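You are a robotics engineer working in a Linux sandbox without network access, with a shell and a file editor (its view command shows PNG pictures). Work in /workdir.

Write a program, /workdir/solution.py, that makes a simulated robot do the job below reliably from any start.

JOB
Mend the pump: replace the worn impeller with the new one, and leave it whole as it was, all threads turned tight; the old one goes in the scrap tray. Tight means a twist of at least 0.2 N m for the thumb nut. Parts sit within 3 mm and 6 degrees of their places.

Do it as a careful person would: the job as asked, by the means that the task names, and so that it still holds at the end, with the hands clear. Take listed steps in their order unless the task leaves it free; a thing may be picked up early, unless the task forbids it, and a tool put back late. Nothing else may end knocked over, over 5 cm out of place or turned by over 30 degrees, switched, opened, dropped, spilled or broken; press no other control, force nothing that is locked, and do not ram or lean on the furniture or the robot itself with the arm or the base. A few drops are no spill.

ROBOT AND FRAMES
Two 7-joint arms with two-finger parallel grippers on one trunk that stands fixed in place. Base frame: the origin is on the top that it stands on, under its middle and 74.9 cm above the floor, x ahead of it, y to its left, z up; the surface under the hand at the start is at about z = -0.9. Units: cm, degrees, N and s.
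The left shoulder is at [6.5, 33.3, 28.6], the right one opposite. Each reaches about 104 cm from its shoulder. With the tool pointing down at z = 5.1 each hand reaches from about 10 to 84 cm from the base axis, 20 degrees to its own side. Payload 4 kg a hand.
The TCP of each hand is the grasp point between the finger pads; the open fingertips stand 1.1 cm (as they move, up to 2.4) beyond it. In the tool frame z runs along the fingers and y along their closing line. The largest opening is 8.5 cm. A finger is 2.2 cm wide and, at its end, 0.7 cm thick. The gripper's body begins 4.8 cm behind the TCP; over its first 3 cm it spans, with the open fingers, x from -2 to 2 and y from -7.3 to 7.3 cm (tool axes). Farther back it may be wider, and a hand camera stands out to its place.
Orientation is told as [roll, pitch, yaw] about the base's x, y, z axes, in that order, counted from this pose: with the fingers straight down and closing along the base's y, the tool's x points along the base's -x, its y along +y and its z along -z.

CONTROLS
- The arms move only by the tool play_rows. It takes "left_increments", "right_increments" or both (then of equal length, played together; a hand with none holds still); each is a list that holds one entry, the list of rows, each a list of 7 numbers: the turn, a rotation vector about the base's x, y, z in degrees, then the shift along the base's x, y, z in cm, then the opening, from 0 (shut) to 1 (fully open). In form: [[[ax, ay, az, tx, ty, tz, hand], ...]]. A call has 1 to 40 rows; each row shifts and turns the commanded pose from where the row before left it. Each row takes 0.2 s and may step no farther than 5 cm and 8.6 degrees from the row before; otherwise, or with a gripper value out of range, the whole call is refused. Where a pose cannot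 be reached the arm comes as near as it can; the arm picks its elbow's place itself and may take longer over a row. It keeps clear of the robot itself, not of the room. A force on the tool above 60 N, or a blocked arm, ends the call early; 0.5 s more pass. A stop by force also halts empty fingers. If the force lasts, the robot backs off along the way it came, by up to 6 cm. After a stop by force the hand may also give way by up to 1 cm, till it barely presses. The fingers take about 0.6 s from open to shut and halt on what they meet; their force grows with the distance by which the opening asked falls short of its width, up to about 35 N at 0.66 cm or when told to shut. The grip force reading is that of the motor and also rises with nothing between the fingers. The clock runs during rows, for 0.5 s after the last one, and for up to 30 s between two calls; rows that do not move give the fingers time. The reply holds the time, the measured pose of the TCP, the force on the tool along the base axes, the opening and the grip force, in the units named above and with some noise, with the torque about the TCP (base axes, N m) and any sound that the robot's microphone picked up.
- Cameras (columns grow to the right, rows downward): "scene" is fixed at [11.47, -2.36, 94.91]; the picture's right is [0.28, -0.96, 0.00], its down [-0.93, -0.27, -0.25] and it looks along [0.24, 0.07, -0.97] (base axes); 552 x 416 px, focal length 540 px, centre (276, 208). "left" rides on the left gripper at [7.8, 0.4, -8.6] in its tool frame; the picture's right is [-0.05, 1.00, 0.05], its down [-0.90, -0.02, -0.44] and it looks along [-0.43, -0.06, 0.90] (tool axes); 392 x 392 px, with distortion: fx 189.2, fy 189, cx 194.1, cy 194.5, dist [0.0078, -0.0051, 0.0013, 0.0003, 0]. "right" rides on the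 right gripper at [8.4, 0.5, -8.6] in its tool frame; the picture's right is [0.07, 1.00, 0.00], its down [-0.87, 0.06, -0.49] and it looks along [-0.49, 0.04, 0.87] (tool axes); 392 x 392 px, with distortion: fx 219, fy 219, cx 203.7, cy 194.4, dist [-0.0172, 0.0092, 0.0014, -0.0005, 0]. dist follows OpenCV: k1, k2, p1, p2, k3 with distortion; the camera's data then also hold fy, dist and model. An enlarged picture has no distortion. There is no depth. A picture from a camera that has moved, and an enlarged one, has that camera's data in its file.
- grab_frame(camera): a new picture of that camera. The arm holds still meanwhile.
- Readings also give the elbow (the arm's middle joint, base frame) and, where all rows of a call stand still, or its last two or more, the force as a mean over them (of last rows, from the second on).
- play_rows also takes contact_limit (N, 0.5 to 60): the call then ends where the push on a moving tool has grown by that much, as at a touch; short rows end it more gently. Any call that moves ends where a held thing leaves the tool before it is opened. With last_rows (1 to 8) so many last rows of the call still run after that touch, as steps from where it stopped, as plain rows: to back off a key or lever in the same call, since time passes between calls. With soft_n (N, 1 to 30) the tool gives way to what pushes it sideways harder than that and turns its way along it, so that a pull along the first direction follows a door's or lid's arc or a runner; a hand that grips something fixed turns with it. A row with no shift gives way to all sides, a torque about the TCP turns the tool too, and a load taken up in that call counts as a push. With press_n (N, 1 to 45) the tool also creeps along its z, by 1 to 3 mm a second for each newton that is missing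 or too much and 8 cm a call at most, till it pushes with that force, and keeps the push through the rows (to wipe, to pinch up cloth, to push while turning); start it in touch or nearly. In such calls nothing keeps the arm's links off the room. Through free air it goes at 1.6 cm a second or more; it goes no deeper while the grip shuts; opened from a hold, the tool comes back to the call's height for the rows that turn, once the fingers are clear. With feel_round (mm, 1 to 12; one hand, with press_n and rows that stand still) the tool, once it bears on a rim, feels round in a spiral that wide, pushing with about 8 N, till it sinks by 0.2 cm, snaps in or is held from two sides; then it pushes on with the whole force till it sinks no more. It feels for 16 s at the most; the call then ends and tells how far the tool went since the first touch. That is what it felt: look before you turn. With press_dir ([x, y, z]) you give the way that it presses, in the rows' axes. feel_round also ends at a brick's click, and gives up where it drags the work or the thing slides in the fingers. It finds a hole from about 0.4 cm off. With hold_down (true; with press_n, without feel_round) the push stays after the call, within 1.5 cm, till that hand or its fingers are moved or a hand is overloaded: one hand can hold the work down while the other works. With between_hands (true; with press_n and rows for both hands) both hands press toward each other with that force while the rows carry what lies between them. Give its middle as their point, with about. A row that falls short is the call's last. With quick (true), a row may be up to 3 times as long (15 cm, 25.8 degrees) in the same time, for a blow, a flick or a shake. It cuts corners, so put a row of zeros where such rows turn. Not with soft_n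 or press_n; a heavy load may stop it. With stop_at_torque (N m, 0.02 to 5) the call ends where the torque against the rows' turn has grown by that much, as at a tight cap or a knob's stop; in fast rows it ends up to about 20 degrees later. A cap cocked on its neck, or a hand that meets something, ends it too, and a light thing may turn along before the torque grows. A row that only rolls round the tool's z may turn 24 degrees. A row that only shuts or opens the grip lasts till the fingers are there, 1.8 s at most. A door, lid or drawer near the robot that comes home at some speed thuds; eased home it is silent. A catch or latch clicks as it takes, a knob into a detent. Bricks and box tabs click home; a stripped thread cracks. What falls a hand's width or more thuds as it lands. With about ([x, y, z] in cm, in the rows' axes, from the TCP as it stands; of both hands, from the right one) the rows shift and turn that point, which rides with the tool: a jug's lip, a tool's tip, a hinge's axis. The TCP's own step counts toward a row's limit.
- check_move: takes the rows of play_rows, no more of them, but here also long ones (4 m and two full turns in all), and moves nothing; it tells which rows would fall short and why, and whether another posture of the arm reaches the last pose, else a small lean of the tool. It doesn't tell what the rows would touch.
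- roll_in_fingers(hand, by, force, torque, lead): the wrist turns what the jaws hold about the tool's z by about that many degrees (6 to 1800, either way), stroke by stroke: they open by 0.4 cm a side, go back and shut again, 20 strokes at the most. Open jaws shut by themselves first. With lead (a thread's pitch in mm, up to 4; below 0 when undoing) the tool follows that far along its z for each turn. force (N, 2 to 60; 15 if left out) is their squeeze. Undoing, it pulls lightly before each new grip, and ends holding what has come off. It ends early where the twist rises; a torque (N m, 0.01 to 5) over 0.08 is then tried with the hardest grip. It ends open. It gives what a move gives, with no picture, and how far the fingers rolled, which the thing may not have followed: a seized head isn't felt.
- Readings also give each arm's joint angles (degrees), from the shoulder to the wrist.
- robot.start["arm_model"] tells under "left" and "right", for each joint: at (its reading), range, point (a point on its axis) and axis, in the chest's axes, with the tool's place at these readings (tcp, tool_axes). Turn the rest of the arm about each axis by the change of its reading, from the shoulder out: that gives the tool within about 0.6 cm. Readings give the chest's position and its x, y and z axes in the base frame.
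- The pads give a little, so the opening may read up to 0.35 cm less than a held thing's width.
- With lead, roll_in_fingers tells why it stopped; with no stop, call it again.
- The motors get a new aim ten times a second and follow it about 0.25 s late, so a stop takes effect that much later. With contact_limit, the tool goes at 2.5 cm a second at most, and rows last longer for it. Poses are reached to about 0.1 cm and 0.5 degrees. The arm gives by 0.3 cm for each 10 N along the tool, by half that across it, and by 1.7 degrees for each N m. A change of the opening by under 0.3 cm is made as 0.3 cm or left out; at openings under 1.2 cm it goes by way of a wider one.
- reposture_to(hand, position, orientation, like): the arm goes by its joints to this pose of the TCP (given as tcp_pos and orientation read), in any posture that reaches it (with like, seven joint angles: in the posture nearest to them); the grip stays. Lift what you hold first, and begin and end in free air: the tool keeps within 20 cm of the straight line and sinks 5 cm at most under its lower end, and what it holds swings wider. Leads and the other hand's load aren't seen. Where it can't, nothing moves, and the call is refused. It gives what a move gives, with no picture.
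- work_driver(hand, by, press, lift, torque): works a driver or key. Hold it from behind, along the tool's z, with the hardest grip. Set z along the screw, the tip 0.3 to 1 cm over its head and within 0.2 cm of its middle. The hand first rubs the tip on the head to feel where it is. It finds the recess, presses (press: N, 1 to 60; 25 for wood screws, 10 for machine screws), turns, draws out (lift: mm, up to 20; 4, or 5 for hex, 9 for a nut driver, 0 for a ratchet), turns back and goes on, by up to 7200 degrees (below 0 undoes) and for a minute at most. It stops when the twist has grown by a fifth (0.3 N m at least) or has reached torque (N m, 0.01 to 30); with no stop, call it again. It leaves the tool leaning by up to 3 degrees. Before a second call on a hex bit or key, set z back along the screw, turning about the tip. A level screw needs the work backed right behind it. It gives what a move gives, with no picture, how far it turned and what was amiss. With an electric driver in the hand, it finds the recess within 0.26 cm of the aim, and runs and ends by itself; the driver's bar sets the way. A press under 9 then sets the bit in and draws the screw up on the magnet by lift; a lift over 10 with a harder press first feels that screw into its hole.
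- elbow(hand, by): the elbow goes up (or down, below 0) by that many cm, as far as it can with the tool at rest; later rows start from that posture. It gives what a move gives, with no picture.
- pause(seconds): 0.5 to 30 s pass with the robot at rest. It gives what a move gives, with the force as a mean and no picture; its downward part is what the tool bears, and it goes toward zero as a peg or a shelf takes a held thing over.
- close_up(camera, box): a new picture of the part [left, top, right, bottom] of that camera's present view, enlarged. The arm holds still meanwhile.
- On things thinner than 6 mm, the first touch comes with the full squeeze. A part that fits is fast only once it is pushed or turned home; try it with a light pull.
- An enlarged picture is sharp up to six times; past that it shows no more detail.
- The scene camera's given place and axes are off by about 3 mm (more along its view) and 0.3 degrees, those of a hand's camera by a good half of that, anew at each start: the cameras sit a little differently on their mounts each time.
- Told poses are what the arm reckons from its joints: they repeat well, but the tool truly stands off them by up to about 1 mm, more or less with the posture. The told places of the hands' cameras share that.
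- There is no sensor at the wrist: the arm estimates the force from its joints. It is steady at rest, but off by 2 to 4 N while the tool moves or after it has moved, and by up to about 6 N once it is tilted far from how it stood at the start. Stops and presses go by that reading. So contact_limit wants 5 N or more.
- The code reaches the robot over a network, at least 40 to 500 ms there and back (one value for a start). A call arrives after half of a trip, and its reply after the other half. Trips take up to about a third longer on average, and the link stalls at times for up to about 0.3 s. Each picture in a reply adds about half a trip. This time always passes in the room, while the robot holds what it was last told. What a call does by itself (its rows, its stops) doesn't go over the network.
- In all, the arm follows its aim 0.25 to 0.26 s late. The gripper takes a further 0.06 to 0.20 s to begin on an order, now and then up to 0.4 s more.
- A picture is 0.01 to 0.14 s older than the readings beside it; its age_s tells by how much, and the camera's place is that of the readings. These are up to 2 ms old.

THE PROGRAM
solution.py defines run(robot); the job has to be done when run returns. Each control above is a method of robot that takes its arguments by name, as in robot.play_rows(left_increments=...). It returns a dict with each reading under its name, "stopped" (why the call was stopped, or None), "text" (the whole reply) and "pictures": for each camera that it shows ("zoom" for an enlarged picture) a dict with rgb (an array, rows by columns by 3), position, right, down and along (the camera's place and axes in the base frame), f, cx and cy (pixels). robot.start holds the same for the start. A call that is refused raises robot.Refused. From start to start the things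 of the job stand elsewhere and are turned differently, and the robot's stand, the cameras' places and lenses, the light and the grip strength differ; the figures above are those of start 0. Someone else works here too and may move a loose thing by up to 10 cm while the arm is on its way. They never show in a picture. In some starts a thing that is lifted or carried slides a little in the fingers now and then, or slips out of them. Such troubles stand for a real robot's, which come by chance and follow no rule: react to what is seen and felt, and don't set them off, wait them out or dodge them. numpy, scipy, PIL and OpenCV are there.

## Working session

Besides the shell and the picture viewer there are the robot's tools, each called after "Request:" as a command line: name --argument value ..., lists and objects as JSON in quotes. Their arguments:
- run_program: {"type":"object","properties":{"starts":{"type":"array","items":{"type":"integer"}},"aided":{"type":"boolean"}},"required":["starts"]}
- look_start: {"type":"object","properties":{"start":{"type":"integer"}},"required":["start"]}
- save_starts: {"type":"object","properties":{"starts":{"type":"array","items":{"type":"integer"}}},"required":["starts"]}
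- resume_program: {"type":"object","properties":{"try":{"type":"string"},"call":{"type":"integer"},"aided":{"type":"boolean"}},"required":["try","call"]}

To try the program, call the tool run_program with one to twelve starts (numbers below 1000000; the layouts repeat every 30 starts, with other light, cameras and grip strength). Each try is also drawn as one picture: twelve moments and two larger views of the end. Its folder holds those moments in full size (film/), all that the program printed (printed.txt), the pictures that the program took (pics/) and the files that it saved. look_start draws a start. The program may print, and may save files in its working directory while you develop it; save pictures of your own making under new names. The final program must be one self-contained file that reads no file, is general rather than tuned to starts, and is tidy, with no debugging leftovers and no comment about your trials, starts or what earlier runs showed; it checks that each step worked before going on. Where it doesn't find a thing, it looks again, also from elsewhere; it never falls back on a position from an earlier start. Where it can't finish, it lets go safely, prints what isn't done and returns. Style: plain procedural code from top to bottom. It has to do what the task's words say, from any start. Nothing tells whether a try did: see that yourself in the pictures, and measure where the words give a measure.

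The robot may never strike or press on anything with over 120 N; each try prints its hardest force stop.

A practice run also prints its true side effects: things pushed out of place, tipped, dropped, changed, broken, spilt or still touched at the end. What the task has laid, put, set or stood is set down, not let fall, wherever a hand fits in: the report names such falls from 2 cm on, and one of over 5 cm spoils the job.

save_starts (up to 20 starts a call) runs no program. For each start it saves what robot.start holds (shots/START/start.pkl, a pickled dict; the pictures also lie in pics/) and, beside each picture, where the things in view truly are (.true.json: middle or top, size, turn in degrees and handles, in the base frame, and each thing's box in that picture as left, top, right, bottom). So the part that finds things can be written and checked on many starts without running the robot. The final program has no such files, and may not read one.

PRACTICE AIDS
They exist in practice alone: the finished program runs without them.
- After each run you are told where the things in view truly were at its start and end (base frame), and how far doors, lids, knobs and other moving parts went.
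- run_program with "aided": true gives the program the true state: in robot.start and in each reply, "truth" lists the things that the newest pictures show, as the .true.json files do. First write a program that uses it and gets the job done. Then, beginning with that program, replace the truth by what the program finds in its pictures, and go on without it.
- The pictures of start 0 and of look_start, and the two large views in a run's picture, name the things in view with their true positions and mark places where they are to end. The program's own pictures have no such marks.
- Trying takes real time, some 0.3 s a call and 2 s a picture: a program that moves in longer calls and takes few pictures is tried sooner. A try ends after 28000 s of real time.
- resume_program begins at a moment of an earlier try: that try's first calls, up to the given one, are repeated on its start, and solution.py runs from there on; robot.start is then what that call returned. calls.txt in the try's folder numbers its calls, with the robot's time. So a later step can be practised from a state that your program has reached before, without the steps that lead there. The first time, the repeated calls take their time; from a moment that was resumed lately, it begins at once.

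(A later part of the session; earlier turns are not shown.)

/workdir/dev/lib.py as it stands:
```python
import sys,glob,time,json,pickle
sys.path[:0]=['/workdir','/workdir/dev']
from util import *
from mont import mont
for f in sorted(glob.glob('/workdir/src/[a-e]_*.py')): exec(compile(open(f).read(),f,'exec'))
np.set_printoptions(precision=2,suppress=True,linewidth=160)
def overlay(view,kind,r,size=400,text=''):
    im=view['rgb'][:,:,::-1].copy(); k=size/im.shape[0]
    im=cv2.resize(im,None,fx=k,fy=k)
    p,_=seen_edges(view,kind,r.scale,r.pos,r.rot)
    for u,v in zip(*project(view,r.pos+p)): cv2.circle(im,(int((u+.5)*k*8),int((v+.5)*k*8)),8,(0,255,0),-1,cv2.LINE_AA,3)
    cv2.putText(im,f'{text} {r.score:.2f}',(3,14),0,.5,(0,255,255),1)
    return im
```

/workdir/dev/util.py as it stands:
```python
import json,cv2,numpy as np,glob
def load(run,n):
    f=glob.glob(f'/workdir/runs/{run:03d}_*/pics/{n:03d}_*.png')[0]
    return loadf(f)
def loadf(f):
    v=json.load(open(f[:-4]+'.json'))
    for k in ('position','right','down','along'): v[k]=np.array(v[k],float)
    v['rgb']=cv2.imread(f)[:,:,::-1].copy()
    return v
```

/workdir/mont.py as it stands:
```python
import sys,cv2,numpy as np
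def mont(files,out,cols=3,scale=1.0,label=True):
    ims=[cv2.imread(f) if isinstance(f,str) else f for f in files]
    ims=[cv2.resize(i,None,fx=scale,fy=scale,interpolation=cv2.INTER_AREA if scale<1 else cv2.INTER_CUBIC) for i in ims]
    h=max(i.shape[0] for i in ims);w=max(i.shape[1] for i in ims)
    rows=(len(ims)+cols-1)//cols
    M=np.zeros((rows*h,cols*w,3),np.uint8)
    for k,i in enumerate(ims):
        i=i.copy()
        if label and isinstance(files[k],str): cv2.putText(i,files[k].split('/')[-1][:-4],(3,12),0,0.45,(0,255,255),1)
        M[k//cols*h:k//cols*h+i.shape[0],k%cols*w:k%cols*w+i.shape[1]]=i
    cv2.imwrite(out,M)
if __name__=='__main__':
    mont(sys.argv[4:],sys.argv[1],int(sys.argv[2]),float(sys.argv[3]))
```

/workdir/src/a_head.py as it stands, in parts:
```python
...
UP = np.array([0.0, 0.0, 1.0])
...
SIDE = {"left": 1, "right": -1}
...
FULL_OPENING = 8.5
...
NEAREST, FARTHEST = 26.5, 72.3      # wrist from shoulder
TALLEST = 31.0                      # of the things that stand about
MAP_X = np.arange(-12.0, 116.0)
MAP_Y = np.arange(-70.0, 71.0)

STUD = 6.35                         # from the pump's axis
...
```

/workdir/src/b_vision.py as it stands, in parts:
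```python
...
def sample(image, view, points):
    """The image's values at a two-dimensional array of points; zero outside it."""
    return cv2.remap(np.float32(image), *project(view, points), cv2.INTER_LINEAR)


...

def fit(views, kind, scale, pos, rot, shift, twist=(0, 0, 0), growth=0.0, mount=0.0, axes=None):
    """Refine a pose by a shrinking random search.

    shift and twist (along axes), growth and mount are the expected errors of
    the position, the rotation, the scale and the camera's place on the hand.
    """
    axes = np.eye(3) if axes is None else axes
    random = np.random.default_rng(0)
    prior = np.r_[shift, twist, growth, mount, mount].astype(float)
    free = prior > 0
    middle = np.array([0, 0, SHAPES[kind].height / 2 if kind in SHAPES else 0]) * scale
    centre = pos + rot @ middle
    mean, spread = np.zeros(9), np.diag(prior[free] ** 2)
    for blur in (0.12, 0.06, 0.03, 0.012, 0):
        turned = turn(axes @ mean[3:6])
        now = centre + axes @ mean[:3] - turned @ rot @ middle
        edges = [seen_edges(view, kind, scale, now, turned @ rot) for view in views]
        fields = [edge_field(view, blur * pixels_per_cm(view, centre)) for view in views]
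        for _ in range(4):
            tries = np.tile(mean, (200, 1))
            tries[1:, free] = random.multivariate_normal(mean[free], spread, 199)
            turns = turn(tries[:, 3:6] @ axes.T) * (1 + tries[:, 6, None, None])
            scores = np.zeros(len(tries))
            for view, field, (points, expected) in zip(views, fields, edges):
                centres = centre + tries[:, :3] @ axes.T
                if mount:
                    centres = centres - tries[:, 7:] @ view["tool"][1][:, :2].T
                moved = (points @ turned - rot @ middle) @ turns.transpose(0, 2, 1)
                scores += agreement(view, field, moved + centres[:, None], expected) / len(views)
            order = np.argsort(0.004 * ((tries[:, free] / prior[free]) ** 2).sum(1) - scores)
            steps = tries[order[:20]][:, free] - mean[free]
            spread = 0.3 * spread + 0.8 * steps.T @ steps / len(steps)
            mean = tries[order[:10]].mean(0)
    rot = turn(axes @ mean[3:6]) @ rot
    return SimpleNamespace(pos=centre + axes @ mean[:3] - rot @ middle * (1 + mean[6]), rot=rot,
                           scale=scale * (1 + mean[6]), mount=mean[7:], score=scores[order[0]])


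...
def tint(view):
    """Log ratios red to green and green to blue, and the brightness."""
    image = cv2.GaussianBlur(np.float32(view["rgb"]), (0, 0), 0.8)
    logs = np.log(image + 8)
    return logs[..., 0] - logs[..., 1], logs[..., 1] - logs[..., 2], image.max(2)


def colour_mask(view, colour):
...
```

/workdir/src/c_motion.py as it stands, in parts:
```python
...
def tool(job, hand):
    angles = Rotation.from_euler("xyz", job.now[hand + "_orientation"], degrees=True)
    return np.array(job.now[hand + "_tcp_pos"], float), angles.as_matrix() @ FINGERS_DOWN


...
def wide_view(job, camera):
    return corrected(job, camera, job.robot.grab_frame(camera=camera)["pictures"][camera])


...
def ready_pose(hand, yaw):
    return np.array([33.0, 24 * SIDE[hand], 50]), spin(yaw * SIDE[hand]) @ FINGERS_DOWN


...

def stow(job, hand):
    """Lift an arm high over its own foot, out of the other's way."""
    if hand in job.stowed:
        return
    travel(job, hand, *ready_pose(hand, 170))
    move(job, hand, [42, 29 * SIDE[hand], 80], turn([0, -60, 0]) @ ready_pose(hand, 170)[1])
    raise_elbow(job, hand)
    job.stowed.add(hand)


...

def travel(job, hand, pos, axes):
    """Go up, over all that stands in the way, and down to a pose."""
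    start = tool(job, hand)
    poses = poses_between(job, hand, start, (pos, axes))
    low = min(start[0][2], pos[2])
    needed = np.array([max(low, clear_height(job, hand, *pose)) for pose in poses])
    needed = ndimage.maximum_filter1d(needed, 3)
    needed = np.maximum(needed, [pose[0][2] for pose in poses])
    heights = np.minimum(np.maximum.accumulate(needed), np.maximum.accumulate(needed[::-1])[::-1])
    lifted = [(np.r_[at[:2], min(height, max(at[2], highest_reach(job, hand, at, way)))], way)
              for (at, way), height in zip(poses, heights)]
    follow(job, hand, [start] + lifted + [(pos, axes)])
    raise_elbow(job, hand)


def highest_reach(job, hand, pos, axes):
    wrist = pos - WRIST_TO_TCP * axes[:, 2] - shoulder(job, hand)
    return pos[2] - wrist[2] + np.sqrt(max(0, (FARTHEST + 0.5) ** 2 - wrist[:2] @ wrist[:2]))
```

View /workdir/m0.png

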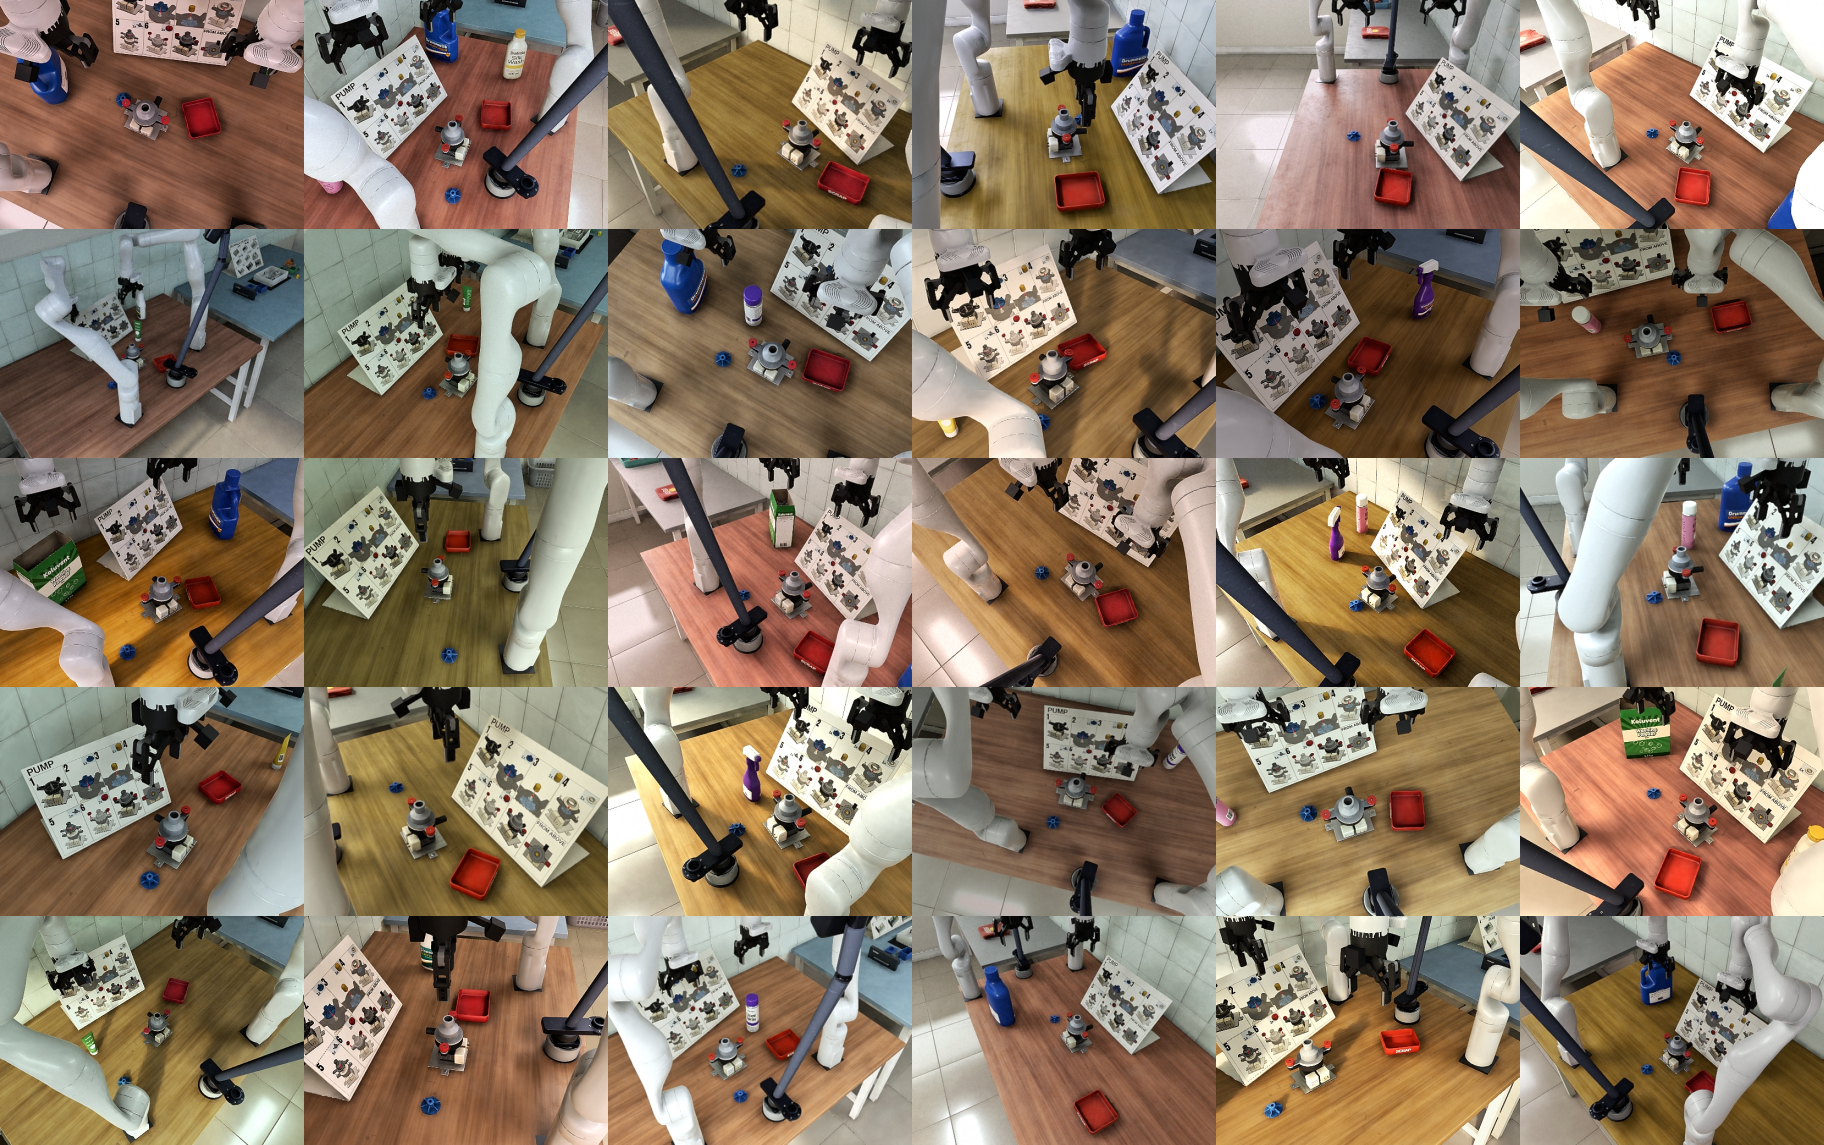

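```bash
cd /workdir; python3 - <<'E'
import re
s=open('src/c_motion.py').read()
a=s.index('def stow'); b=s.index('def travel')
s=s[:a]+s[b:]
s=s.replace("np.array([33.0, 24 * SIDE[hand], 50])","np.array([33.0, 22 * SIDE[hand], HIGHEST])")
s=s.replace('''    return pos[2] - wrist[2] + np.sqrt(max(0, (FARTHEST + 0.5) ** 2 - wrist[:2] @ wrist[:2]))
''','''    room = np.sqrt(max(0, (FARTHEST + 0.5) ** 2 - wrist[:2] @ wrist[:2]))
    return min(HIGHEST, pos[2] - wrist[2] + room)
''')
open('src/c_motion.py','w').write(s)
s=open('src/a_head.py').read()
s=s.replace("MAP_X =","HIGHEST = 43.0                      # for the TCP: shelves may hang overhead\nMAP_X =")
open('src/a_head.py','w').write(s)
s=open('src/b_vision.py').read()
s=s.replace("growth=0.0, mount=0.0, axes=None","growth=0.0, axes=None")
s=s.replace('''    shift and twist (along axes), growth and mount are the expected errors of
    the position, the rotation, the scale and the camera's place on the hand.
''','''    shift and twist (along axes) and growth are the expected errors of the
    position, the rotation and the scale.
''')
s=s.replace("np.r_[shift, twist, growth, mount, mount]","np.r_[shift, twist, growth]").replace("np.zeros(9)","np.zeros(7)")
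s=s.replace('''            for view, field, (points, expected) in zip(views, fields, edges):
                centres = centre + tries[:, :3] @ axes.T
                if mount:
                    centres = centres - tries[:, 7:] @ view["tool"][1][:, :2].T
''','''            centres = centre + tries[:, :3] @ axes.T
            for view, field, (points, expected) in zip(views, fields, edges):
''').replace(" mount=mean[7:],","")
open('src/b_vision.py','w').write(s)
E
cat > dev/x2.py <<'E'
def clear_height(job,hand,pos,axes): return 36
def run(robot):
    job = SimpleNamespace(robot=robot, now=robot.start, sounds="", held=None,
        opening={h: FULL_OPENING for h in SIDE}, mount_error={h: np.zeros(3) for h in SIDE})
    def el(h): print(np.round(job.now[h+'_elbow']).astype(int),int(job.now[h+'_joint angles'][6]),end='|')
    for hand in sorted(SIDE,key=lambda h:SIDE[h]*tool(job,h)[0][1]):
        travel(job,hand,*ready_pose(hand,20)); wide_view(job,hand)
    for hand in SIDE:
        for yaw in (100,180,260):
            travel(job,hand,*ready_pose(hand,yaw)); wide_view(job,hand)
        el(hand)
    wide_view(job,'scene')
E
cat src/[abc]_*.py dev/x2.py > solution.py
```

```text
(no output)
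```

Request:
run_program --starts '[1,4,5,6,10,13,14,16,20,21,27,28]'

```text
start 1: the program ran to its end; ended at 24 s after 17 calls; force stops 0; side effects: none; picture: runs/017_start1/film.png
truly, at the start (base frame, cm): impeller middle [6.6, 14.9, 0.7], turned 154.0 degrees; inlet ring middle [20.1, 3.9, 8.5], turned -60.0 degrees; pump cover middle [20.1, 3.9, 11.2], turned -60.0 degrees; thumb nut middle [16.9, 9.4, 9.6], turned -147.0 degrees; thumb nut middle [23.4, -1.7, 9.7], turned 120.0 degrees; scrap top [21.2, -18.8, 0.0], turned -47.0 degrees; leaflet middle [45.5, 9.9, 12.0], turned -73.0 degrees; laundry detergent middle [66.6, -27.4, 13.9], turned -163.0 degrees; hair mousse can middle [33.7, 42.4, 9.0], turned 18.0 degrees; silk wash bottle middle [34.2, -42.3, 11.0], turned -126.0 degrees; scrap tray middle [21.2, -18.8, 1.0], turned -47.0 degrees
truly, at the end (base frame, cm): impeller middle [6.6, 14.9, 0.7], turned 154.0 degrees; inlet ring middle [20.1, 3.9, 8.5], turned -60.0 degrees; pump cover middle [20.1, 3.9, 11.2], turned -60.0 degrees; thumb nut middle [16.9, 9.4, 9.6], turned -147.0 degrees; thumb nut middle [23.4, -1.7, 9.7], turned 120.0 degrees; scrap top [21.2, -18.8, 0.0], turned -47.0 degrees; silk wash bottle middle [34.2, -42.3, 11.0], turned -126.0 degrees; hair mousse can middle [33.7, 42.4, 9.0], turned 18.0 degrees; leaflet middle [45.5, 9.9, 12.0], turned -73.0 degrees; scrap tray middle [21.2, -18.8, 1.0], turned -47.0 degrees
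[ 5 36 71] -104|[  4 -33  71] -100|

start 4: the program ran to its end; ended at 29 s after 17 calls; force stops 0; side effects: none; picture: runs/017_start4/film.png
truly, at the start (base frame, cm): impeller middle [49.4, -6.9, 0.7], turned 96.0 degrees; inlet ring middle [56.7, 9.2, 9.2], turned 13.0 degrees; pump cover middle [56.7, 9.2, 12.1], turned 13.0 degrees; thumb nut middle [50.0, 7.7, 10.4], turned 13.0 degrees; thumb nut middle [63.5, 10.7, 10.5], turned -179.0 degrees; scrap top [71.4, 12.2, -0.1], turned 0.0 degrees; leaflet middle [41.6, 30.6, 12.3], turned 33.0 degrees
truly, at the end (base frame, cm): impeller middle [49.4, -6.9, 0.7], turned 96.0 degrees; inlet ring middle [56.7, 9.2, 9.2], turned 13.0 degrees; pump cover middle [56.7, 9.2, 12.1], turned 13.0 degrees; thumb nut middle [50.0, 7.7, 10.4], turned 13.0 degrees; thumb nut middle [63.5, 10.7, 10.5], turned -179.0 degrees; scrap top [71.4, 12.2, -0.1], turned 0.0 degrees; leaflet middle [41.6, 30.6, 12.3], turned 33.0 degrees
[ 5 36 71] -105|[  4 -34  71] -101|

start 5: the program ran to its end; ended at 33 s after 18 calls; force stops 0; side effects: none; picture: runs/017_start5/film.png
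truly, at the start (base frame, cm): impeller middle [25.6, 30.5, 0.9], turned 173.0 degrees; inlet ring middle [30.3, 15.9, 8.6], turned -83.0 degrees; pump cover middle [30.3, 15.9, 11.3], turned -83.0 degrees; thumb nut middle [29.6, 22.3, 9.8], turned 46.0 degrees; thumb nut middle [31.1, 9.6, 9.7], turned -83.0 degrees; scrap top [20.0, 1.9, 0.1], turned 37.0 degrees; leaflet middle [62.3, 14.0, 13.4], turned -94.0 degrees; scrap tray middle [20.0, 1.9, 1.1], turned 37.0 degrees; laundry detergent middle [34.1, -27.2, 14.0], turned -9.0 degrees
truly, at the end (base frame, cm): impeller middle [25.6, 30.5, 0.9], turned 173.0 degrees; inlet ring middle [30.3, 15.9, 8.6], turned -83.0 degrees; pump cover middle [30.3, 15.9, 11.3], turned -83.0 degrees; thumb nut middle [29.6, 22.3, 9.8], turned 46.0 degrees; thumb nut middle [31.1, 9.6, 9.7], turned -83.0 degrees; scrap top [20.0, 1.9, 0.1], turned 37.0 degrees; laundry detergent middle [34.1, -27.2, 14.0], turned -9.0 degrees
[ 4 34 71] -101|[  4 -34  71] -101|

start 6: the program ran to its end; ended at 28 s after 18 calls; force stops 0; side effects: none; picture: runs/017_start6/film.png
truly, at the start (base frame, cm): impeller middle [26.6, 22.0, 0.4], turned 100.0 degrees; inlet ring middle [27.3, 2.5, 8.3], turned -104.0 degrees; pump cover middle [27.3, 2.5, 11.1], turned -104.0 degrees; retaining cap middle [27.3, 2.5, 9.3], turned -104.0 degrees; thumb nut middle [28.8, 8.8, 9.5], turned 64.0 degrees; thumb nut middle [25.8, -3.8, 9.5], turned -124.0 degrees; worn impeller middle [27.3, 2.5, 7.3], turned -104.0 degrees; scrap top [11.3, -7.8, -0.3], turned -121.0 degrees; travel wash tube middle [38.8, -18.0, 6.3], turned -167.0 degrees; leaflet middle [57.3, -5.1, 11.5], turned -92.0 degrees;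 scrap tray middle [11.3, -7.8, 0.9], turned -121.0 degrees; bathroom spray middle [53.6, -41.5, 12.8], turned 139.0 degrees
truly, at the end (base frame, cm): impeller middle [26.6, 22.0, 0.4], turned 100.0 degrees; pump cover middle [27.3, 2.5, 11.1], turned -104.0 degrees; thumb nut middle [28.8, 8.8, 9.5], turned 64.0 degrees; thumb nut middle [25.8, -3.8, 9.5], turned -124.0 degrees; scrap top [11.3, -7.8, -0.3], turned -121.0 degrees; travel wash tube middle [38.8, -18.0, 6.3], turned -167.0 degrees; bathroom spray middle [53.6, -41.5, 12.8], turned 139.0 degrees
[ 4 34 71] -102|[  4 -34  71] -100|

start 10: the program ran to its end; ended at 25 s after 18 calls; force stops 0; side effects: none; picture: runs/017_start10/film.png
truly, at the start (base frame, cm): impeller middle [35.7, 12.3, 0.9], turned -30.0 degrees; inlet ring middle [27.3, 7.3, 8.6], turned -79.0 degrees; pump cover middle [27.3, 7.3, 11.2], turned -79.0 degrees; thumb nut middle [26.1, 13.5, 9.7], turned 129.0 degrees; thumb nut middle [28.5, 1.2, 9.8], turned 160.0 degrees; scrap top [35.2, -10.2, 0.2], turned -74.0 degrees; leaflet middle [55.7, 3.4, 14.0], turned -81.0 degrees; scrap tray middle [35.2, -10.2, 1.3], turned -74.0 degrees; small spray bottle middle [35.7, -39.5, 11.1], turned -96.0 degrees
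truly, at the end (base frame, cm): impeller middle [35.7, 12.3, 0.9], turned -30.0 degrees; inlet ring middle [27.3, 7.3, 8.6], turned -79.0 degrees; pump cover middle [27.3, 7.3, 11.2], turned -79.0 degrees; thumb nut middle [26.1, 13.5, 9.7], turned 129.0 degrees; thumb nut middle [28.5, 1.2, 9.8], turned 160.0 degrees; scrap top [35.2, -10.2, 0.2], turned -74.0 degrees; small spray bottle middle [35.7, -39.5, 11.1], turned -96.0 degrees; scrap tray middle [35.2, -10.2, 1.3], turned -74.0 degrees; leaflet middle [55.7, 3.4, 14.0], turned -81.0 degrees
[ 5 36 71] -105|[  4 -34  71] -101|

start 13: the program ran to its end; ended at 23 s after 17 calls; force stops 0; side effects: none; picture: runs/017_start13/film.png
truly, at the start (base frame, cm): impeller middle [28.3, 31.4, 0.9], turned 115.0 degrees; inlet ring middle [31.8, 1.6, 8.9], turned -99.0 degrees; pump cover middle [31.8, 1.6, 11.7], turned -99.0 degrees; thumb nut middle [32.9, 8.2, 10.1], turned 27.0 degrees; thumb nut middle [30.8, -4.9, 10.0], turned -99.0 degrees; scrap top [22.7, -27.0, 0.1], turned -94.0 degrees; leaflet middle [59.3, -8.3, 13.9], turned -111.0 degrees; scrap tray middle [22.7, -27.0, 1.1], turned -94.0 degrees
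truly, at the end (base frame, cm): impeller middle [28.3, 31.4, 0.9], turned 115.0 degrees; pump cover middle [31.8, 1.6, 11.7], turned -99.0 degrees; thumb nut middle [32.9, 8.2, 10.1], turned 27.0 degrees; thumb nut middle [30.8, -4.9, 10.0], turned -99.0 degrees; scrap top [22.7, -27.0, 0.1], turned -94.0 degrees; scrap tray middle [22.7, -27.0, 1.1], turned -94.0 degrees
[ 4 34 71] -100|[  4 -34  71] -100|

start 14: the program ran to its end; ended at 33 s after 17 calls; force stops 0; side effects: none; picture: runs/017_start14/film.png
truly, at the start (base frame, cm): impeller middle [13.0, 17.8, 0.8], turned -12.0 degrees; inlet ring middle [24.5, 1.2, 9.5], turned -98.0 degrees; pump cover middle [24.5, 1.2, 12.5], turned -98.0 degrees; retaining cap middle [24.5, 1.2, 10.6], turned -98.0 degrees; thumb nut middle [25.5, 8.3, 10.7], turned -98.0 degrees; thumb nut middle [23.5, -5.9, 10.7], turned 131.0 degrees; worn impeller middle [24.5, 1.2, 8.4], turned -98.0 degrees; scrap top [13.3, -20.3, 0.0], turned -80.0 degrees; leaflet middle [48.4, -4.0, 12.5], turned -107.0 degrees; washing powder box middle [55.3, 37.4, 11.3], turned -126.0 degrees
truly, at the end (base frame, cm): impeller middle [13.0, 17.8, 0.8], turned -12.0 degrees; inlet ring middle [24.5, 1.2, 9.5], turned -98.0 degrees; pump cover middle [24.5, 1.2, 12.5], turned -98.0 degrees; thumb nut middle [25.5, 8.3, 10.7], turned -98.0 degrees; thumb nut middle [23.5, -5.9, 10.7], turned 131.0 degrees; scrap top [13.3, -20.3, 0.0], turned -80.0 degrees; leaflet middle [48.4, -4.0, 12.5], turned -107.0 degrees; washing powder box middle [55.3, 37.4, 11.3], turned -126.0 degrees; laundry detergent middle [27.4, -51.1, 13.9], turned 128.0 degrees
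[ 4 34 71] -100|[  4 -34  71] -100|

start 16: the program ran to its end; ended at 24 s after 18 calls; force stops 0; side effects: none; picture: runs/017_start16/film.png
truly, at the start (base frame, cm): impeller middle [29.0, 14.8, 0.6], turned -87.0 degrees; inlet ring middle [37.1, 10.4, 8.8], turned -101.0 degrees; pump cover middle [37.1, 10.4, 11.6], turned -101.0 degrees; thumb nut middle [38.4, 17.0, 9.9], turned -101.0 degrees; thumb nut middle [35.8, 3.8, 9.9], turned -101.0 degrees; scrap top [25.6, -16.4, -0.2], turned -102.0 degrees; small spray bottle middle [48.7, 38.5, 10.7], turned -164.0 degrees; leaflet middle [58.9, 6.7, 12.2], turned -119.0 degrees; scrap tray middle [25.6, -16.4, 1.0], turned -102.0 degrees; hair mousse can middle [69.5, 39.7, 8.9], turned 22.0 degrees
truly, at the end (base frame, cm): impeller middle [29.0, 14.8, 0.6], turned -87.0 degrees; inlet ring middle [37.1, 10.4, 8.8], turned -101.0 degrees; pump cover middle [37.1, 10.4, 11.6], turned -101.0 degrees; thumb nut middle [38.4, 17.0, 9.9], turned -101.0 degrees; thumb nut middle [35.8, 3.8, 9.9], turned -101.0 degrees; scrap top [25.6, -16.4, -0.2], turned -102.0 degrees; small spray bottle middle [48.7, 38.5, 10.7], turned -164.0 degrees; scrap tray middle [25.6, -16.4, 1.0], turned -102.0 degrees
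[ 4 34 71] -102|[  3 -33  71] -99|

start 20: the program ran to its end; ended at 22 s after 17 calls; force stops 0; side effects: none; picture: runs/017_start20/film.png
truly, at the start (base frame, cm): impeller middle [14.1, 9.4, 0.7], turned -36.0 degrees; inlet ring middle [26.7, -2.4, 9.5], turned -104.0 degrees; pump cover middle [26.7, -2.4, 12.5], turned -104.0 degrees; retaining cap middle [26.7, -2.4, 10.6], turned -104.0 degrees; thumb nut middle [28.4, 4.6, 10.8], turned -63.0 degrees; thumb nut middle [24.9, -9.4, 10.7], turned 43.0 degrees; worn impeller middle [26.7, -2.4, 8.3], turned -104.0 degrees; scrap top [20.1, -21.8, -0.2], turned 159.0 degrees; small spray bottle middle [29.1, 17.6, 10.7], turned 78.0 degrees; leaflet middle [51.5, 1.3, 13.7], turned -93.0 degrees; scrap tray middle [20.1, -21.8, 1.0], turned 159.0 degrees
truly, at the end (base frame, cm): impeller middle [14.1, 9.4, 0.7], turned -36.0 degrees; inlet ring middle [26.7, -2.4, 9.5], turned -104.0 degrees; pump cover middle [26.7, -2.4, 12.5], turned -104.0 degrees; thumb nut middle [28.4, 4.6, 10.8], turned -63.0 degrees; thumb nut middle [24.9, -9.4, 10.7], turned 43.0 degrees; scrap top [20.1, -21.8, -0.2], turned 159.0 degrees; small spray bottle middle [29.1, 17.6, 10.7], turned 78.0 degrees; leaflet middle [51.5, 1.3, 13.7], turned -93.0 degrees; scrap tray middle [20.1, -21.8, 1.0], turned 159.0 degrees
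[ 4 34 71] -100|[  5 -36  71] -104|

start 21: the program ran to its end; ended at 32 s after 18 calls; force stops 0; side effects: none; picture: runs/017_start21/film.png
truly, at the start (base frame, cm): impeller middle [18.7, 20.4, 1.0], turned -73.0 degrees; inlet ring middle [34.1, 15.5, 9.8], turned -83.0 degrees; pump cover middle [34.1, 15.5, 12.9], turned -83.0 degrees; thumb nut middle [33.2, 22.7, 11.2], turned -37.0 degrees; thumb nut middle [34.9, 8.3, 11.1], turned 3.0 degrees; scrap top [33.2, -5.4, 0.1], turned -117.0 degrees; leaflet middle [54.6, 14.5, 13.1], turned -79.0 degrees; scrap tray middle [33.2, -5.4, 1.2], turned -117.0 degrees; linen spray can middle [63.1, -21.4, 9.5], turned -157.0 degrees
truly, at the end (base frame, cm): impeller middle [18.7, 20.4, 1.0], turned -73.0 degrees; inlet ring middle [34.1, 15.5, 9.8], turned -83.0 degrees; pump cover middle [34.1, 15.5, 12.9], turned -83.0 degrees; thumb nut middle [33.2, 22.7, 11.2], turned -37.0 degrees; thumb nut middle [34.9, 8.3, 11.1], turned 3.0 degrees; scrap top [33.2, -5.4, 0.1], turned -117.0 degrees; leaflet middle [54.6, 14.5, 13.1], turned -79.0 degrees; linen spray can middle [63.1, -21.4, 9.5], turned -157.0 degrees
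[ 4 34 71] -101|[  4 -34  71] -101|

start 27: the program ran to its end; ended at 23 s after 17 calls; force stops 0; side effects: none; picture: runs/017_start27/film.png
truly, at the start (base frame, cm): impeller middle [44.9, 1.7, 0.9], turned 150.0 degrees; inlet ring middle [61.7, 5.4, 9.1], turned 3.0 degrees; pump cover middle [61.7, 5.4, 12.0], turned 3.0 degrees; thumb nut middle [54.9, 5.0, 10.2], turned 3.0 degrees; thumb nut middle [68.5, 5.8, 10.3], turned -27.0 degrees; scrap top [96.0, -4.3, 0.1], turned 4.0 degrees; leaflet middle [58.9, 30.6, 12.4], turned 7.0 degrees
truly, at the end (base frame, cm): impeller middle [44.9, 1.7, 0.9], turned 150.0 degrees; inlet ring middle [61.7, 5.4, 9.1], turned 3.0 degrees; pump cover middle [61.7, 5.4, 12.0], turned 3.0 degrees; thumb nut middle [54.9, 5.0, 10.2], turned 3.0 degrees; thumb nut middle [68.5, 5.8, 10.3], turned -27.0 degrees; scrap top [96.0, -4.3, 0.1], turned 4.0 degrees; leaflet middle [58.9, 30.6, 12.4], turned 7.0 degrees
[ 4 33 71] -99|[  4 -34  71] -101|

start 28: the program ran to its end; ended at 24 s after 17 calls; force stops 0; side effects: none; picture: runs/017_start28/film.png
truly, at the start (base frame, cm): impeller middle [63.7, -4.6, 0.3], turned 98.0 degrees; inlet ring middle [47.5, -5.6, 8.1], turned 167.0 degrees; pump cover middle [47.5, -5.6, 10.9], turned 167.0 degrees; thumb nut middle [53.7, -7.0, 9.2], turned 167.0 degrees; thumb nut middle [41.2, -4.2, 9.3], turned 119.0 degrees; scrap top [16.7, 7.4, -0.4], turned 138.0 degrees; leaflet middle [42.2, -30.7, 13.3], turned -175.0 degrees; laundry detergent middle [83.4, -21.9, 13.5], turned -127.0 degrees
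truly, at the end (base frame, cm): impeller middle [63.7, -4.6, 0.3], turned 98.0 degrees; inlet ring middle [47.5, -5.6, 8.1], turned 167.0 degrees; pump cover middle [47.5, -5.6, 10.9], turned 167.0 degrees; thumb nut middle [53.7, -7.0, 9.2], turned 167.0 degrees; thumb nut middle [41.2, -4.2, 9.3], turned 119.0 degrees; scrap top [16.7, 7.4, -0.4], turned 138.0 degrees; leaflet middle [42.2, -30.7, 13.3], turned -175.0 degrees
[ 4 33 71] -100|[  3 -29  70] -92|
```

```bash
cd /workdir; cat > dev/truth.py <<'E'
# start: pump x,y,yaw, impeller x,y, tray x,y, table z
TRUTH={1:(20.1,3.9,-60,6.6,14.9,21.2,-18.8,-.4),4:(56.7,9.2,13,49.4,-6.9,71.4,12.2,-.5),5:(30.3,15.9,-83,25.6,30.5,20,1.9,-.25),
6:(27.3,2.5,-104,26.6,22,11.3,-7.8,-.7),10:(27.3,7.3,-79,35.7,12.3,35.2,-10.2,-.2),13:(31.8,1.6,-99,28.3,31.4,22.7,-27,-.3),
14:(24.5,1.2,-98,13,17.8,13.3,-20.3,-.45),16:(37.1,10.4,-101,29,14.8,25.6,-16.4,-.6),20:(26.7,-2.4,-104,14.1,9.4,20.1,-21.8,-.6),
21:(34.1,15.5,-83,18.7,20.4,33.2,-5.4,-.3),27:(61.7,5.4,3,44.9,1.7,96,-4.3,-.3),28:(47.5,-5.6,167,63.7,-4.6,16.7,7.4,-.8)}
E
cat > src/d_map.py <<'E'
# ---------------------------------------------------------- map of the table

def level(height):
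    return np.dstack([CELLS, np.full(CELLS.shape[:2], height)])


def distances(point):
    return np.linalg.norm(CELLS - point[:2], axis=2)


def read_map(grid, points):
    cell = np.clip(np.int32(np.round(points[..., :2] - CELLS[0, 0])), 0, np.array(grid.shape) - 1)
    return grid[cell[..., 0], cell[..., 1]]


def widen(grid, radius):
    across = np.arange(-int(radius), int(radius) + 1)
    return cv2.dilate(np.float32(grid), np.uint8(np.hypot(*np.meshgrid(across, across)) <= radius))


def unhidden(view):
    """The pixels that the dark gripper doesn't cover."""
    light = tint(view)[2]
    if "tool" not in view:
        return light >= 0
    dark = light < 0.45 * np.median(light)
    dark[:len(dark) // 2] = False
    labels = ndimage.label(dark)[0]
    return ~ndimage.binary_dilation(dark & np.isin(labels, labels[-1]), iterations=4)


def colour_share(views, colour, heights):
    """For each height and cell, the share of the views that see this colour there."""
    shares = np.zeros((len(heights), *CELLS.shape[:2], 2))
    for view in views:
        shown = unhidden(view)
        masks = np.dstack([shown & colour_mask(view, colour), shown])
        shares += [sample(cv2.blur(np.float32(masks), (3, 3)), view, level(z)) for z in heights]
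    return shares[..., 0] / (shares[..., 1] + 1)


def spots(share, radius, count):
    """The strongest patches of about this radius, as (strength, place)."""
    strength = (ndimage.gaussian_filter(share, 0.45 * radius)
                - ndimage.gaussian_filter(share, 1.4 * radius))
    found = []
    peaks = np.argwhere((strength == ndimage.maximum_filter(strength, 5)) & (strength > 0.04))
    for x, y in sorted(peaks, key=lambda peak: -strength[tuple(peak)])[:count]:
        weights = np.maximum(strength - strength[x, y] / 2, 0) * (distances(CELLS[x, y]) < 2 * radius)
        found.append((strength[x, y], np.tensordot(weights, CELLS, 2) / weights.sum()))
    return found


def table_mask(view, known):
    """The pixels that have the colour which the known cells mostly have in this view."""
    red, green, light = tint(view)
    warm = (red + green > 0.12) & (light > 30) & unhidden(view)
    values = sample(np.dstack([red, green, warm]), view, level(0))[known]
    values = values[values[:, 2] > 0.99, :2]
    if len(values) < 100:
        return np.zeros_like(light)
    usual = np.median(values, axis=0)
    along = (red * usual[0] + green * usual[1]) / (usual @ usual)
    across = (green * usual[0] - red * usual[1]) / (usual @ usual)
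    mask = warm & (along > 0.55) & (along < 1.6) & (abs(across) < 0.25)
    return cv2.morphologyEx(np.float32(mask), cv2.MORPH_OPEN, np.ones((4, 4), np.uint8))


def map_table(job):
    """Find the bare table, and how high things may stand: a ray that ends on it passes none."""
    known = (CELLS[..., 0] > 5) & (CELLS[..., 0] < 50) & (abs(CELLS[..., 1]) < 35)
    masks = [table_mask(view, known) for view in job.views]
    heights = np.arange(0, TALLEST + 1)
    votes = np.array([sum(sample(mask, view, level(z)) for mask, view in zip(masks, job.views))
                      for z in heights])
    labels = ndimage.label(ndimage.binary_opening(votes[0] > 1.5, iterations=1))[0]
    job.bare = (labels > 0) & np.isin(labels, labels[known])
    hull = cv2.convexHull(np.int32(np.argwhere(job.bare)[:, ::-1]))
    top = cv2.fillConvexPoly(np.zeros(known.shape, np.uint8), hull, 1)
    job.inside = ndimage.distance_transform_edt(top)
    votes[-1] = 2
    job.heights = heights[(votes > 1.5).argmax(0)]


E
python3 - <<'E'
s=open('/workdir/src/a_head.py').read()
s=s.replace('''MAP_X = np.arange(-12.0, 116.0)
MAP_Y = np.arange(-70.0, 71.0)
''','''CELLS = np.dstack(np.mgrid[-12.0:116, -70.0:71])    # x and y on the map of the table
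''')
open('/workdir/src/a_head.py','w').write(s)
E
cat >> dev/lib.py <<'E'
from truth import TRUTH
def survey_views(k,run=17):
    vs=[]
    for f in sorted(glob.glob(f'/workdir/runs/{run:03d}_start{k}/pics/*.png')):
        if 'zoom' in f: continue
        v=loadf(f)
        if 'scene' not in f: v['tool']=(v['position']+500*UP,np.eye(3),8.5)
        vs.append(v)
    return vs[:12]
def map_pic(g,top=31,k=3):
    im=cv2.applyColorMap(np.uint8(np.clip(g/top,0,1)*255),cv2.COLORMAP_TURBO)[::-1,::-1]
    return cv2.resize(im,None,fx=k,fy=k,interpolation=0)
E
cat > t.py <<'E'
exec(open('dev/lib.py').read())
ims=[]
for k,T in TRUTH.items():
    job=SimpleNamespace(views=survey_views(k)); t=time.time()
    map_table(job)
    red=colour_share(job.views,'red',[1,10.5]); blue=colour_share(job.views,'blue',[.5])
    f=lambda l,c:' '.join(f'{s:.2f}/{np.linalg.norm(p-c):.1f}' for s,p in l)
    print(k,'N',f(spots(red[1],1.3,4),T[:2]),'| I',f(spots(blue[0],2.6,3),T[3:5]),'| T',f(spots(red[0],6,3),T[5:7]),round(time.time()-t,1))
    im=map_pic(job.heights); e=cv2.resize(np.uint8((job.inside>0)&(job.inside<1.5))[::-1,::-1],None,fx=3,fy=3,interpolation=0); im[e>0]=255
    cv2.putText(im,str(k),(3,20),0,.7,(255,255,255),2); ims.append(im)
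mont(ims,'m0.png',4)
E
python3 t.py
```

```text
1 N 0.33/6.4 0.24/6.5 0.21/22.8 0.20/18.6 | I 0.44/0.3 0.39/70.4 0.16/106.8 | T 0.46/1.0 1.0
4 N 0.30/7.5 0.26/7.0 0.15/12.6 0.12/23.4 | I 0.56/0.3 0.11/54.7 0.09/62.6 | T 0.47/2.1 0.9
5 N 0.39/6.6 0.33/6.5 0.28/29.5 0.24/17.0 | I 0.50/0.1 0.23/57.1 0.16/91.6 | T 0.41/1.5 1.0
6 N 0.30/6.7 0.30/6.3 0.21/24.3 0.20/14.8 | I 0.47/0.2 0.09/59.5 0.07/104.1 | T 0.42/0.8 1.0
10 N 0.33/6.5 0.27/6.2 0.23/17.5 0.22/25.9 | I 0.48/0.0 0.11/59.0 0.10/40.5 | T 0.58/0.6 0.10/31.2 0.09/50.2 1.0
13 N 0.30/6.3 0.30/6.3 0.20/23.9 0.20/24.6 | I 0.52/0.2 0.13/77.8 0.12/72.1 | T 0.38/0.8 0.36/0.8 0.04/29.0 1.0
14 N 0.42/7.3 0.38/7.1 0.25/21.6 0.15/19.1 | I 0.53/0.5 0.36/66.6 0.19/79.3 | T 0.55/0.7 1.0
16 N 0.34/6.5 0.32/6.4 0.29/19.7 0.19/26.3 | I 0.54/0.4 0.13/53.1 0.10/62.1 | T 0.44/1.4 0.12/62.1 0.07/70.3 0.9
20 N 0.39/7.1 0.33/7.4 0.22/23.0 0.16/16.4 | I 0.46/0.3 0.11/74.3 0.07/53.2 | T 0.49/0.3 1.0
21 N 0.38/7.3 0.38/7.1 0.24/17.0 0.20/20.1 | I 0.59/0.2 0.12/45.2 0.06/49.1 | T 0.60/0.5 0.05/27.6 0.9
27 N 0.41/7.0 0.34/6.8 0.19/41.8 0.18/44.5 | I 0.57/0.0 0.11/51.1 0.10/42.7 | T 0.46/0.3 0.07/38.1 0.04/24.5 0.9
28 N 0.36/21.8 0.31/6.4 0.19/6.2 0.14/28.8 | I 0.42/0.6 0.25/53.8 0.24/22.7 | T 0.58/0.5 1.0
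```

View /workdir/m0.png

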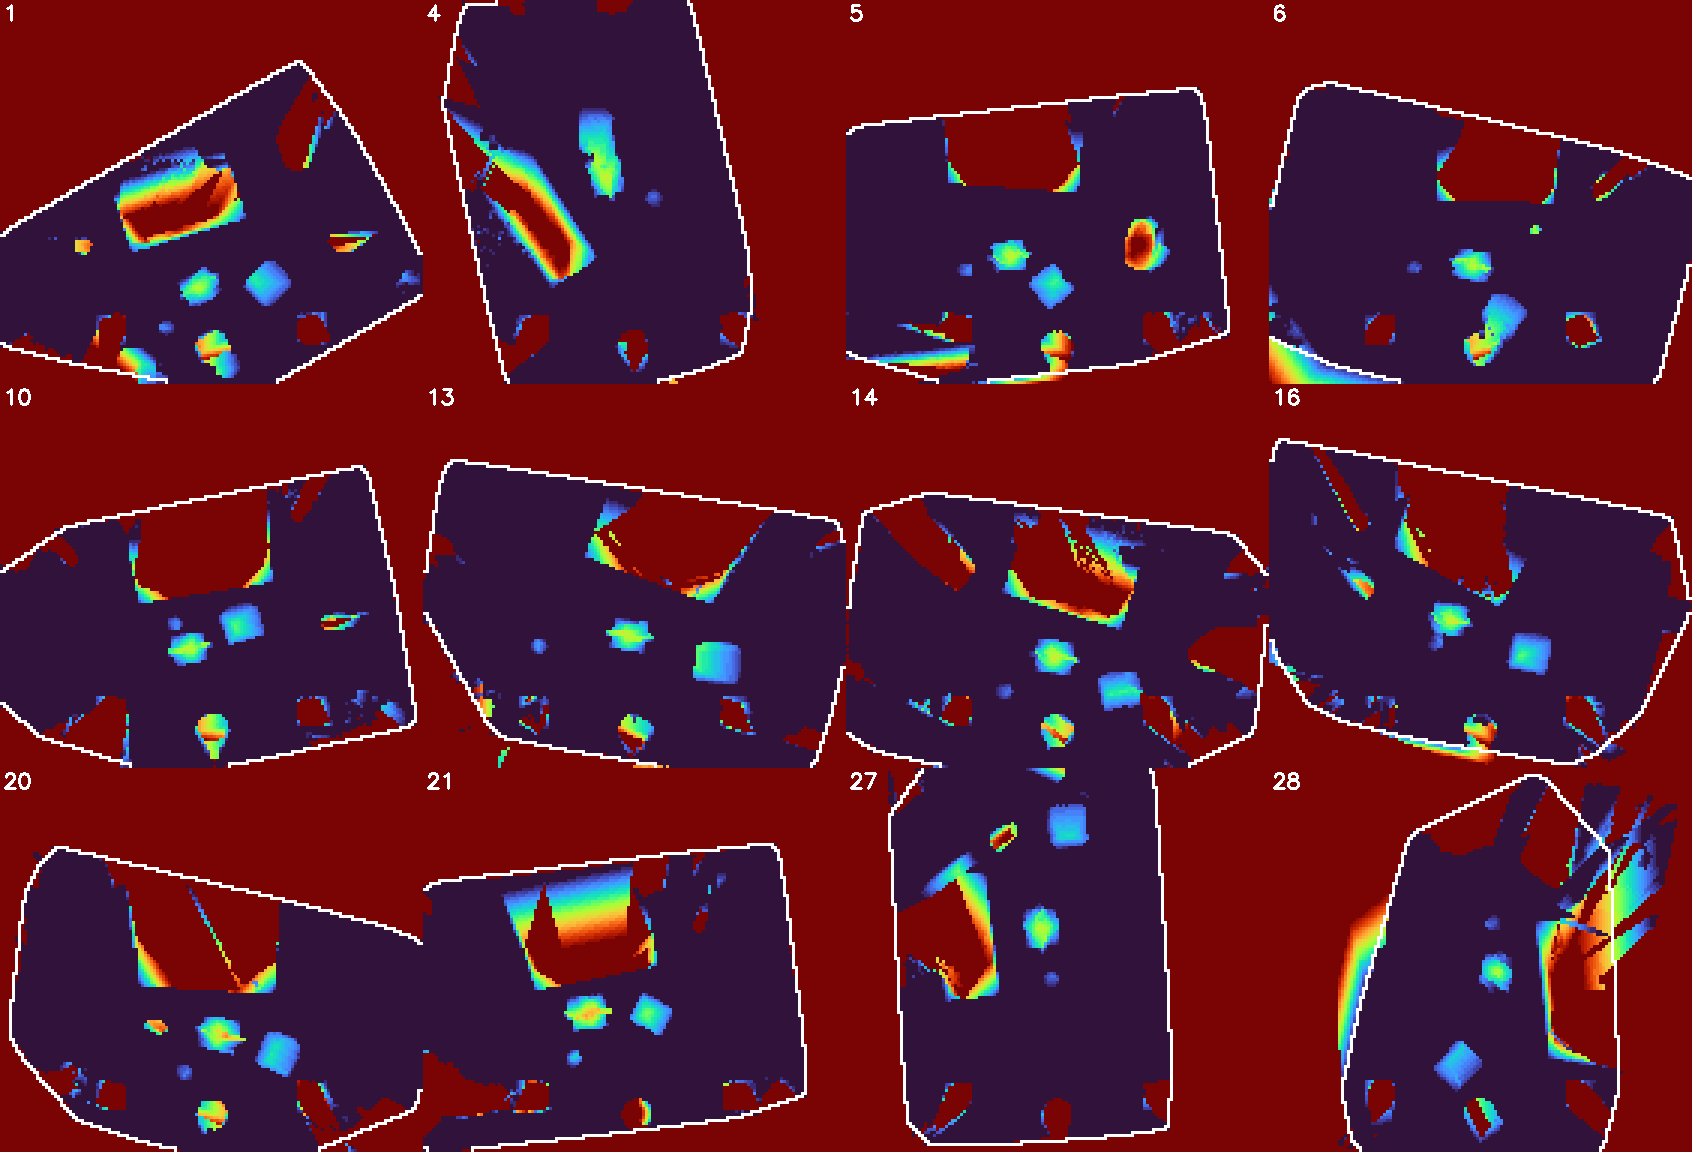

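```bash
cd /workdir; cat > t.py <<'E'
exec(open('dev/lib.py').read())
ims=[]
known = (CELLS[..., 0] > 5) & (CELLS[..., 0] < 50) & (abs(CELLS[..., 1]) < 35)
for k in map(int,sys.argv[1:]):
    for v in survey_views(k):
        m=table_mask(v,known)>0; im=v['rgb'][:,:,::-1].copy()
        im[m]=im[m]*.6+np.array([0,100,0]); im[colour_mask(v,'red')]=(255,0,255); im[~unhidden(v)]=(60,0,0)
        ims.append(cv2.resize(im,(300,300),interpolation=cv2.INTER_AREA))
mont(ims,'m0.png',6)
E
python3 t.py 1 21
```

```text
(no output)
```

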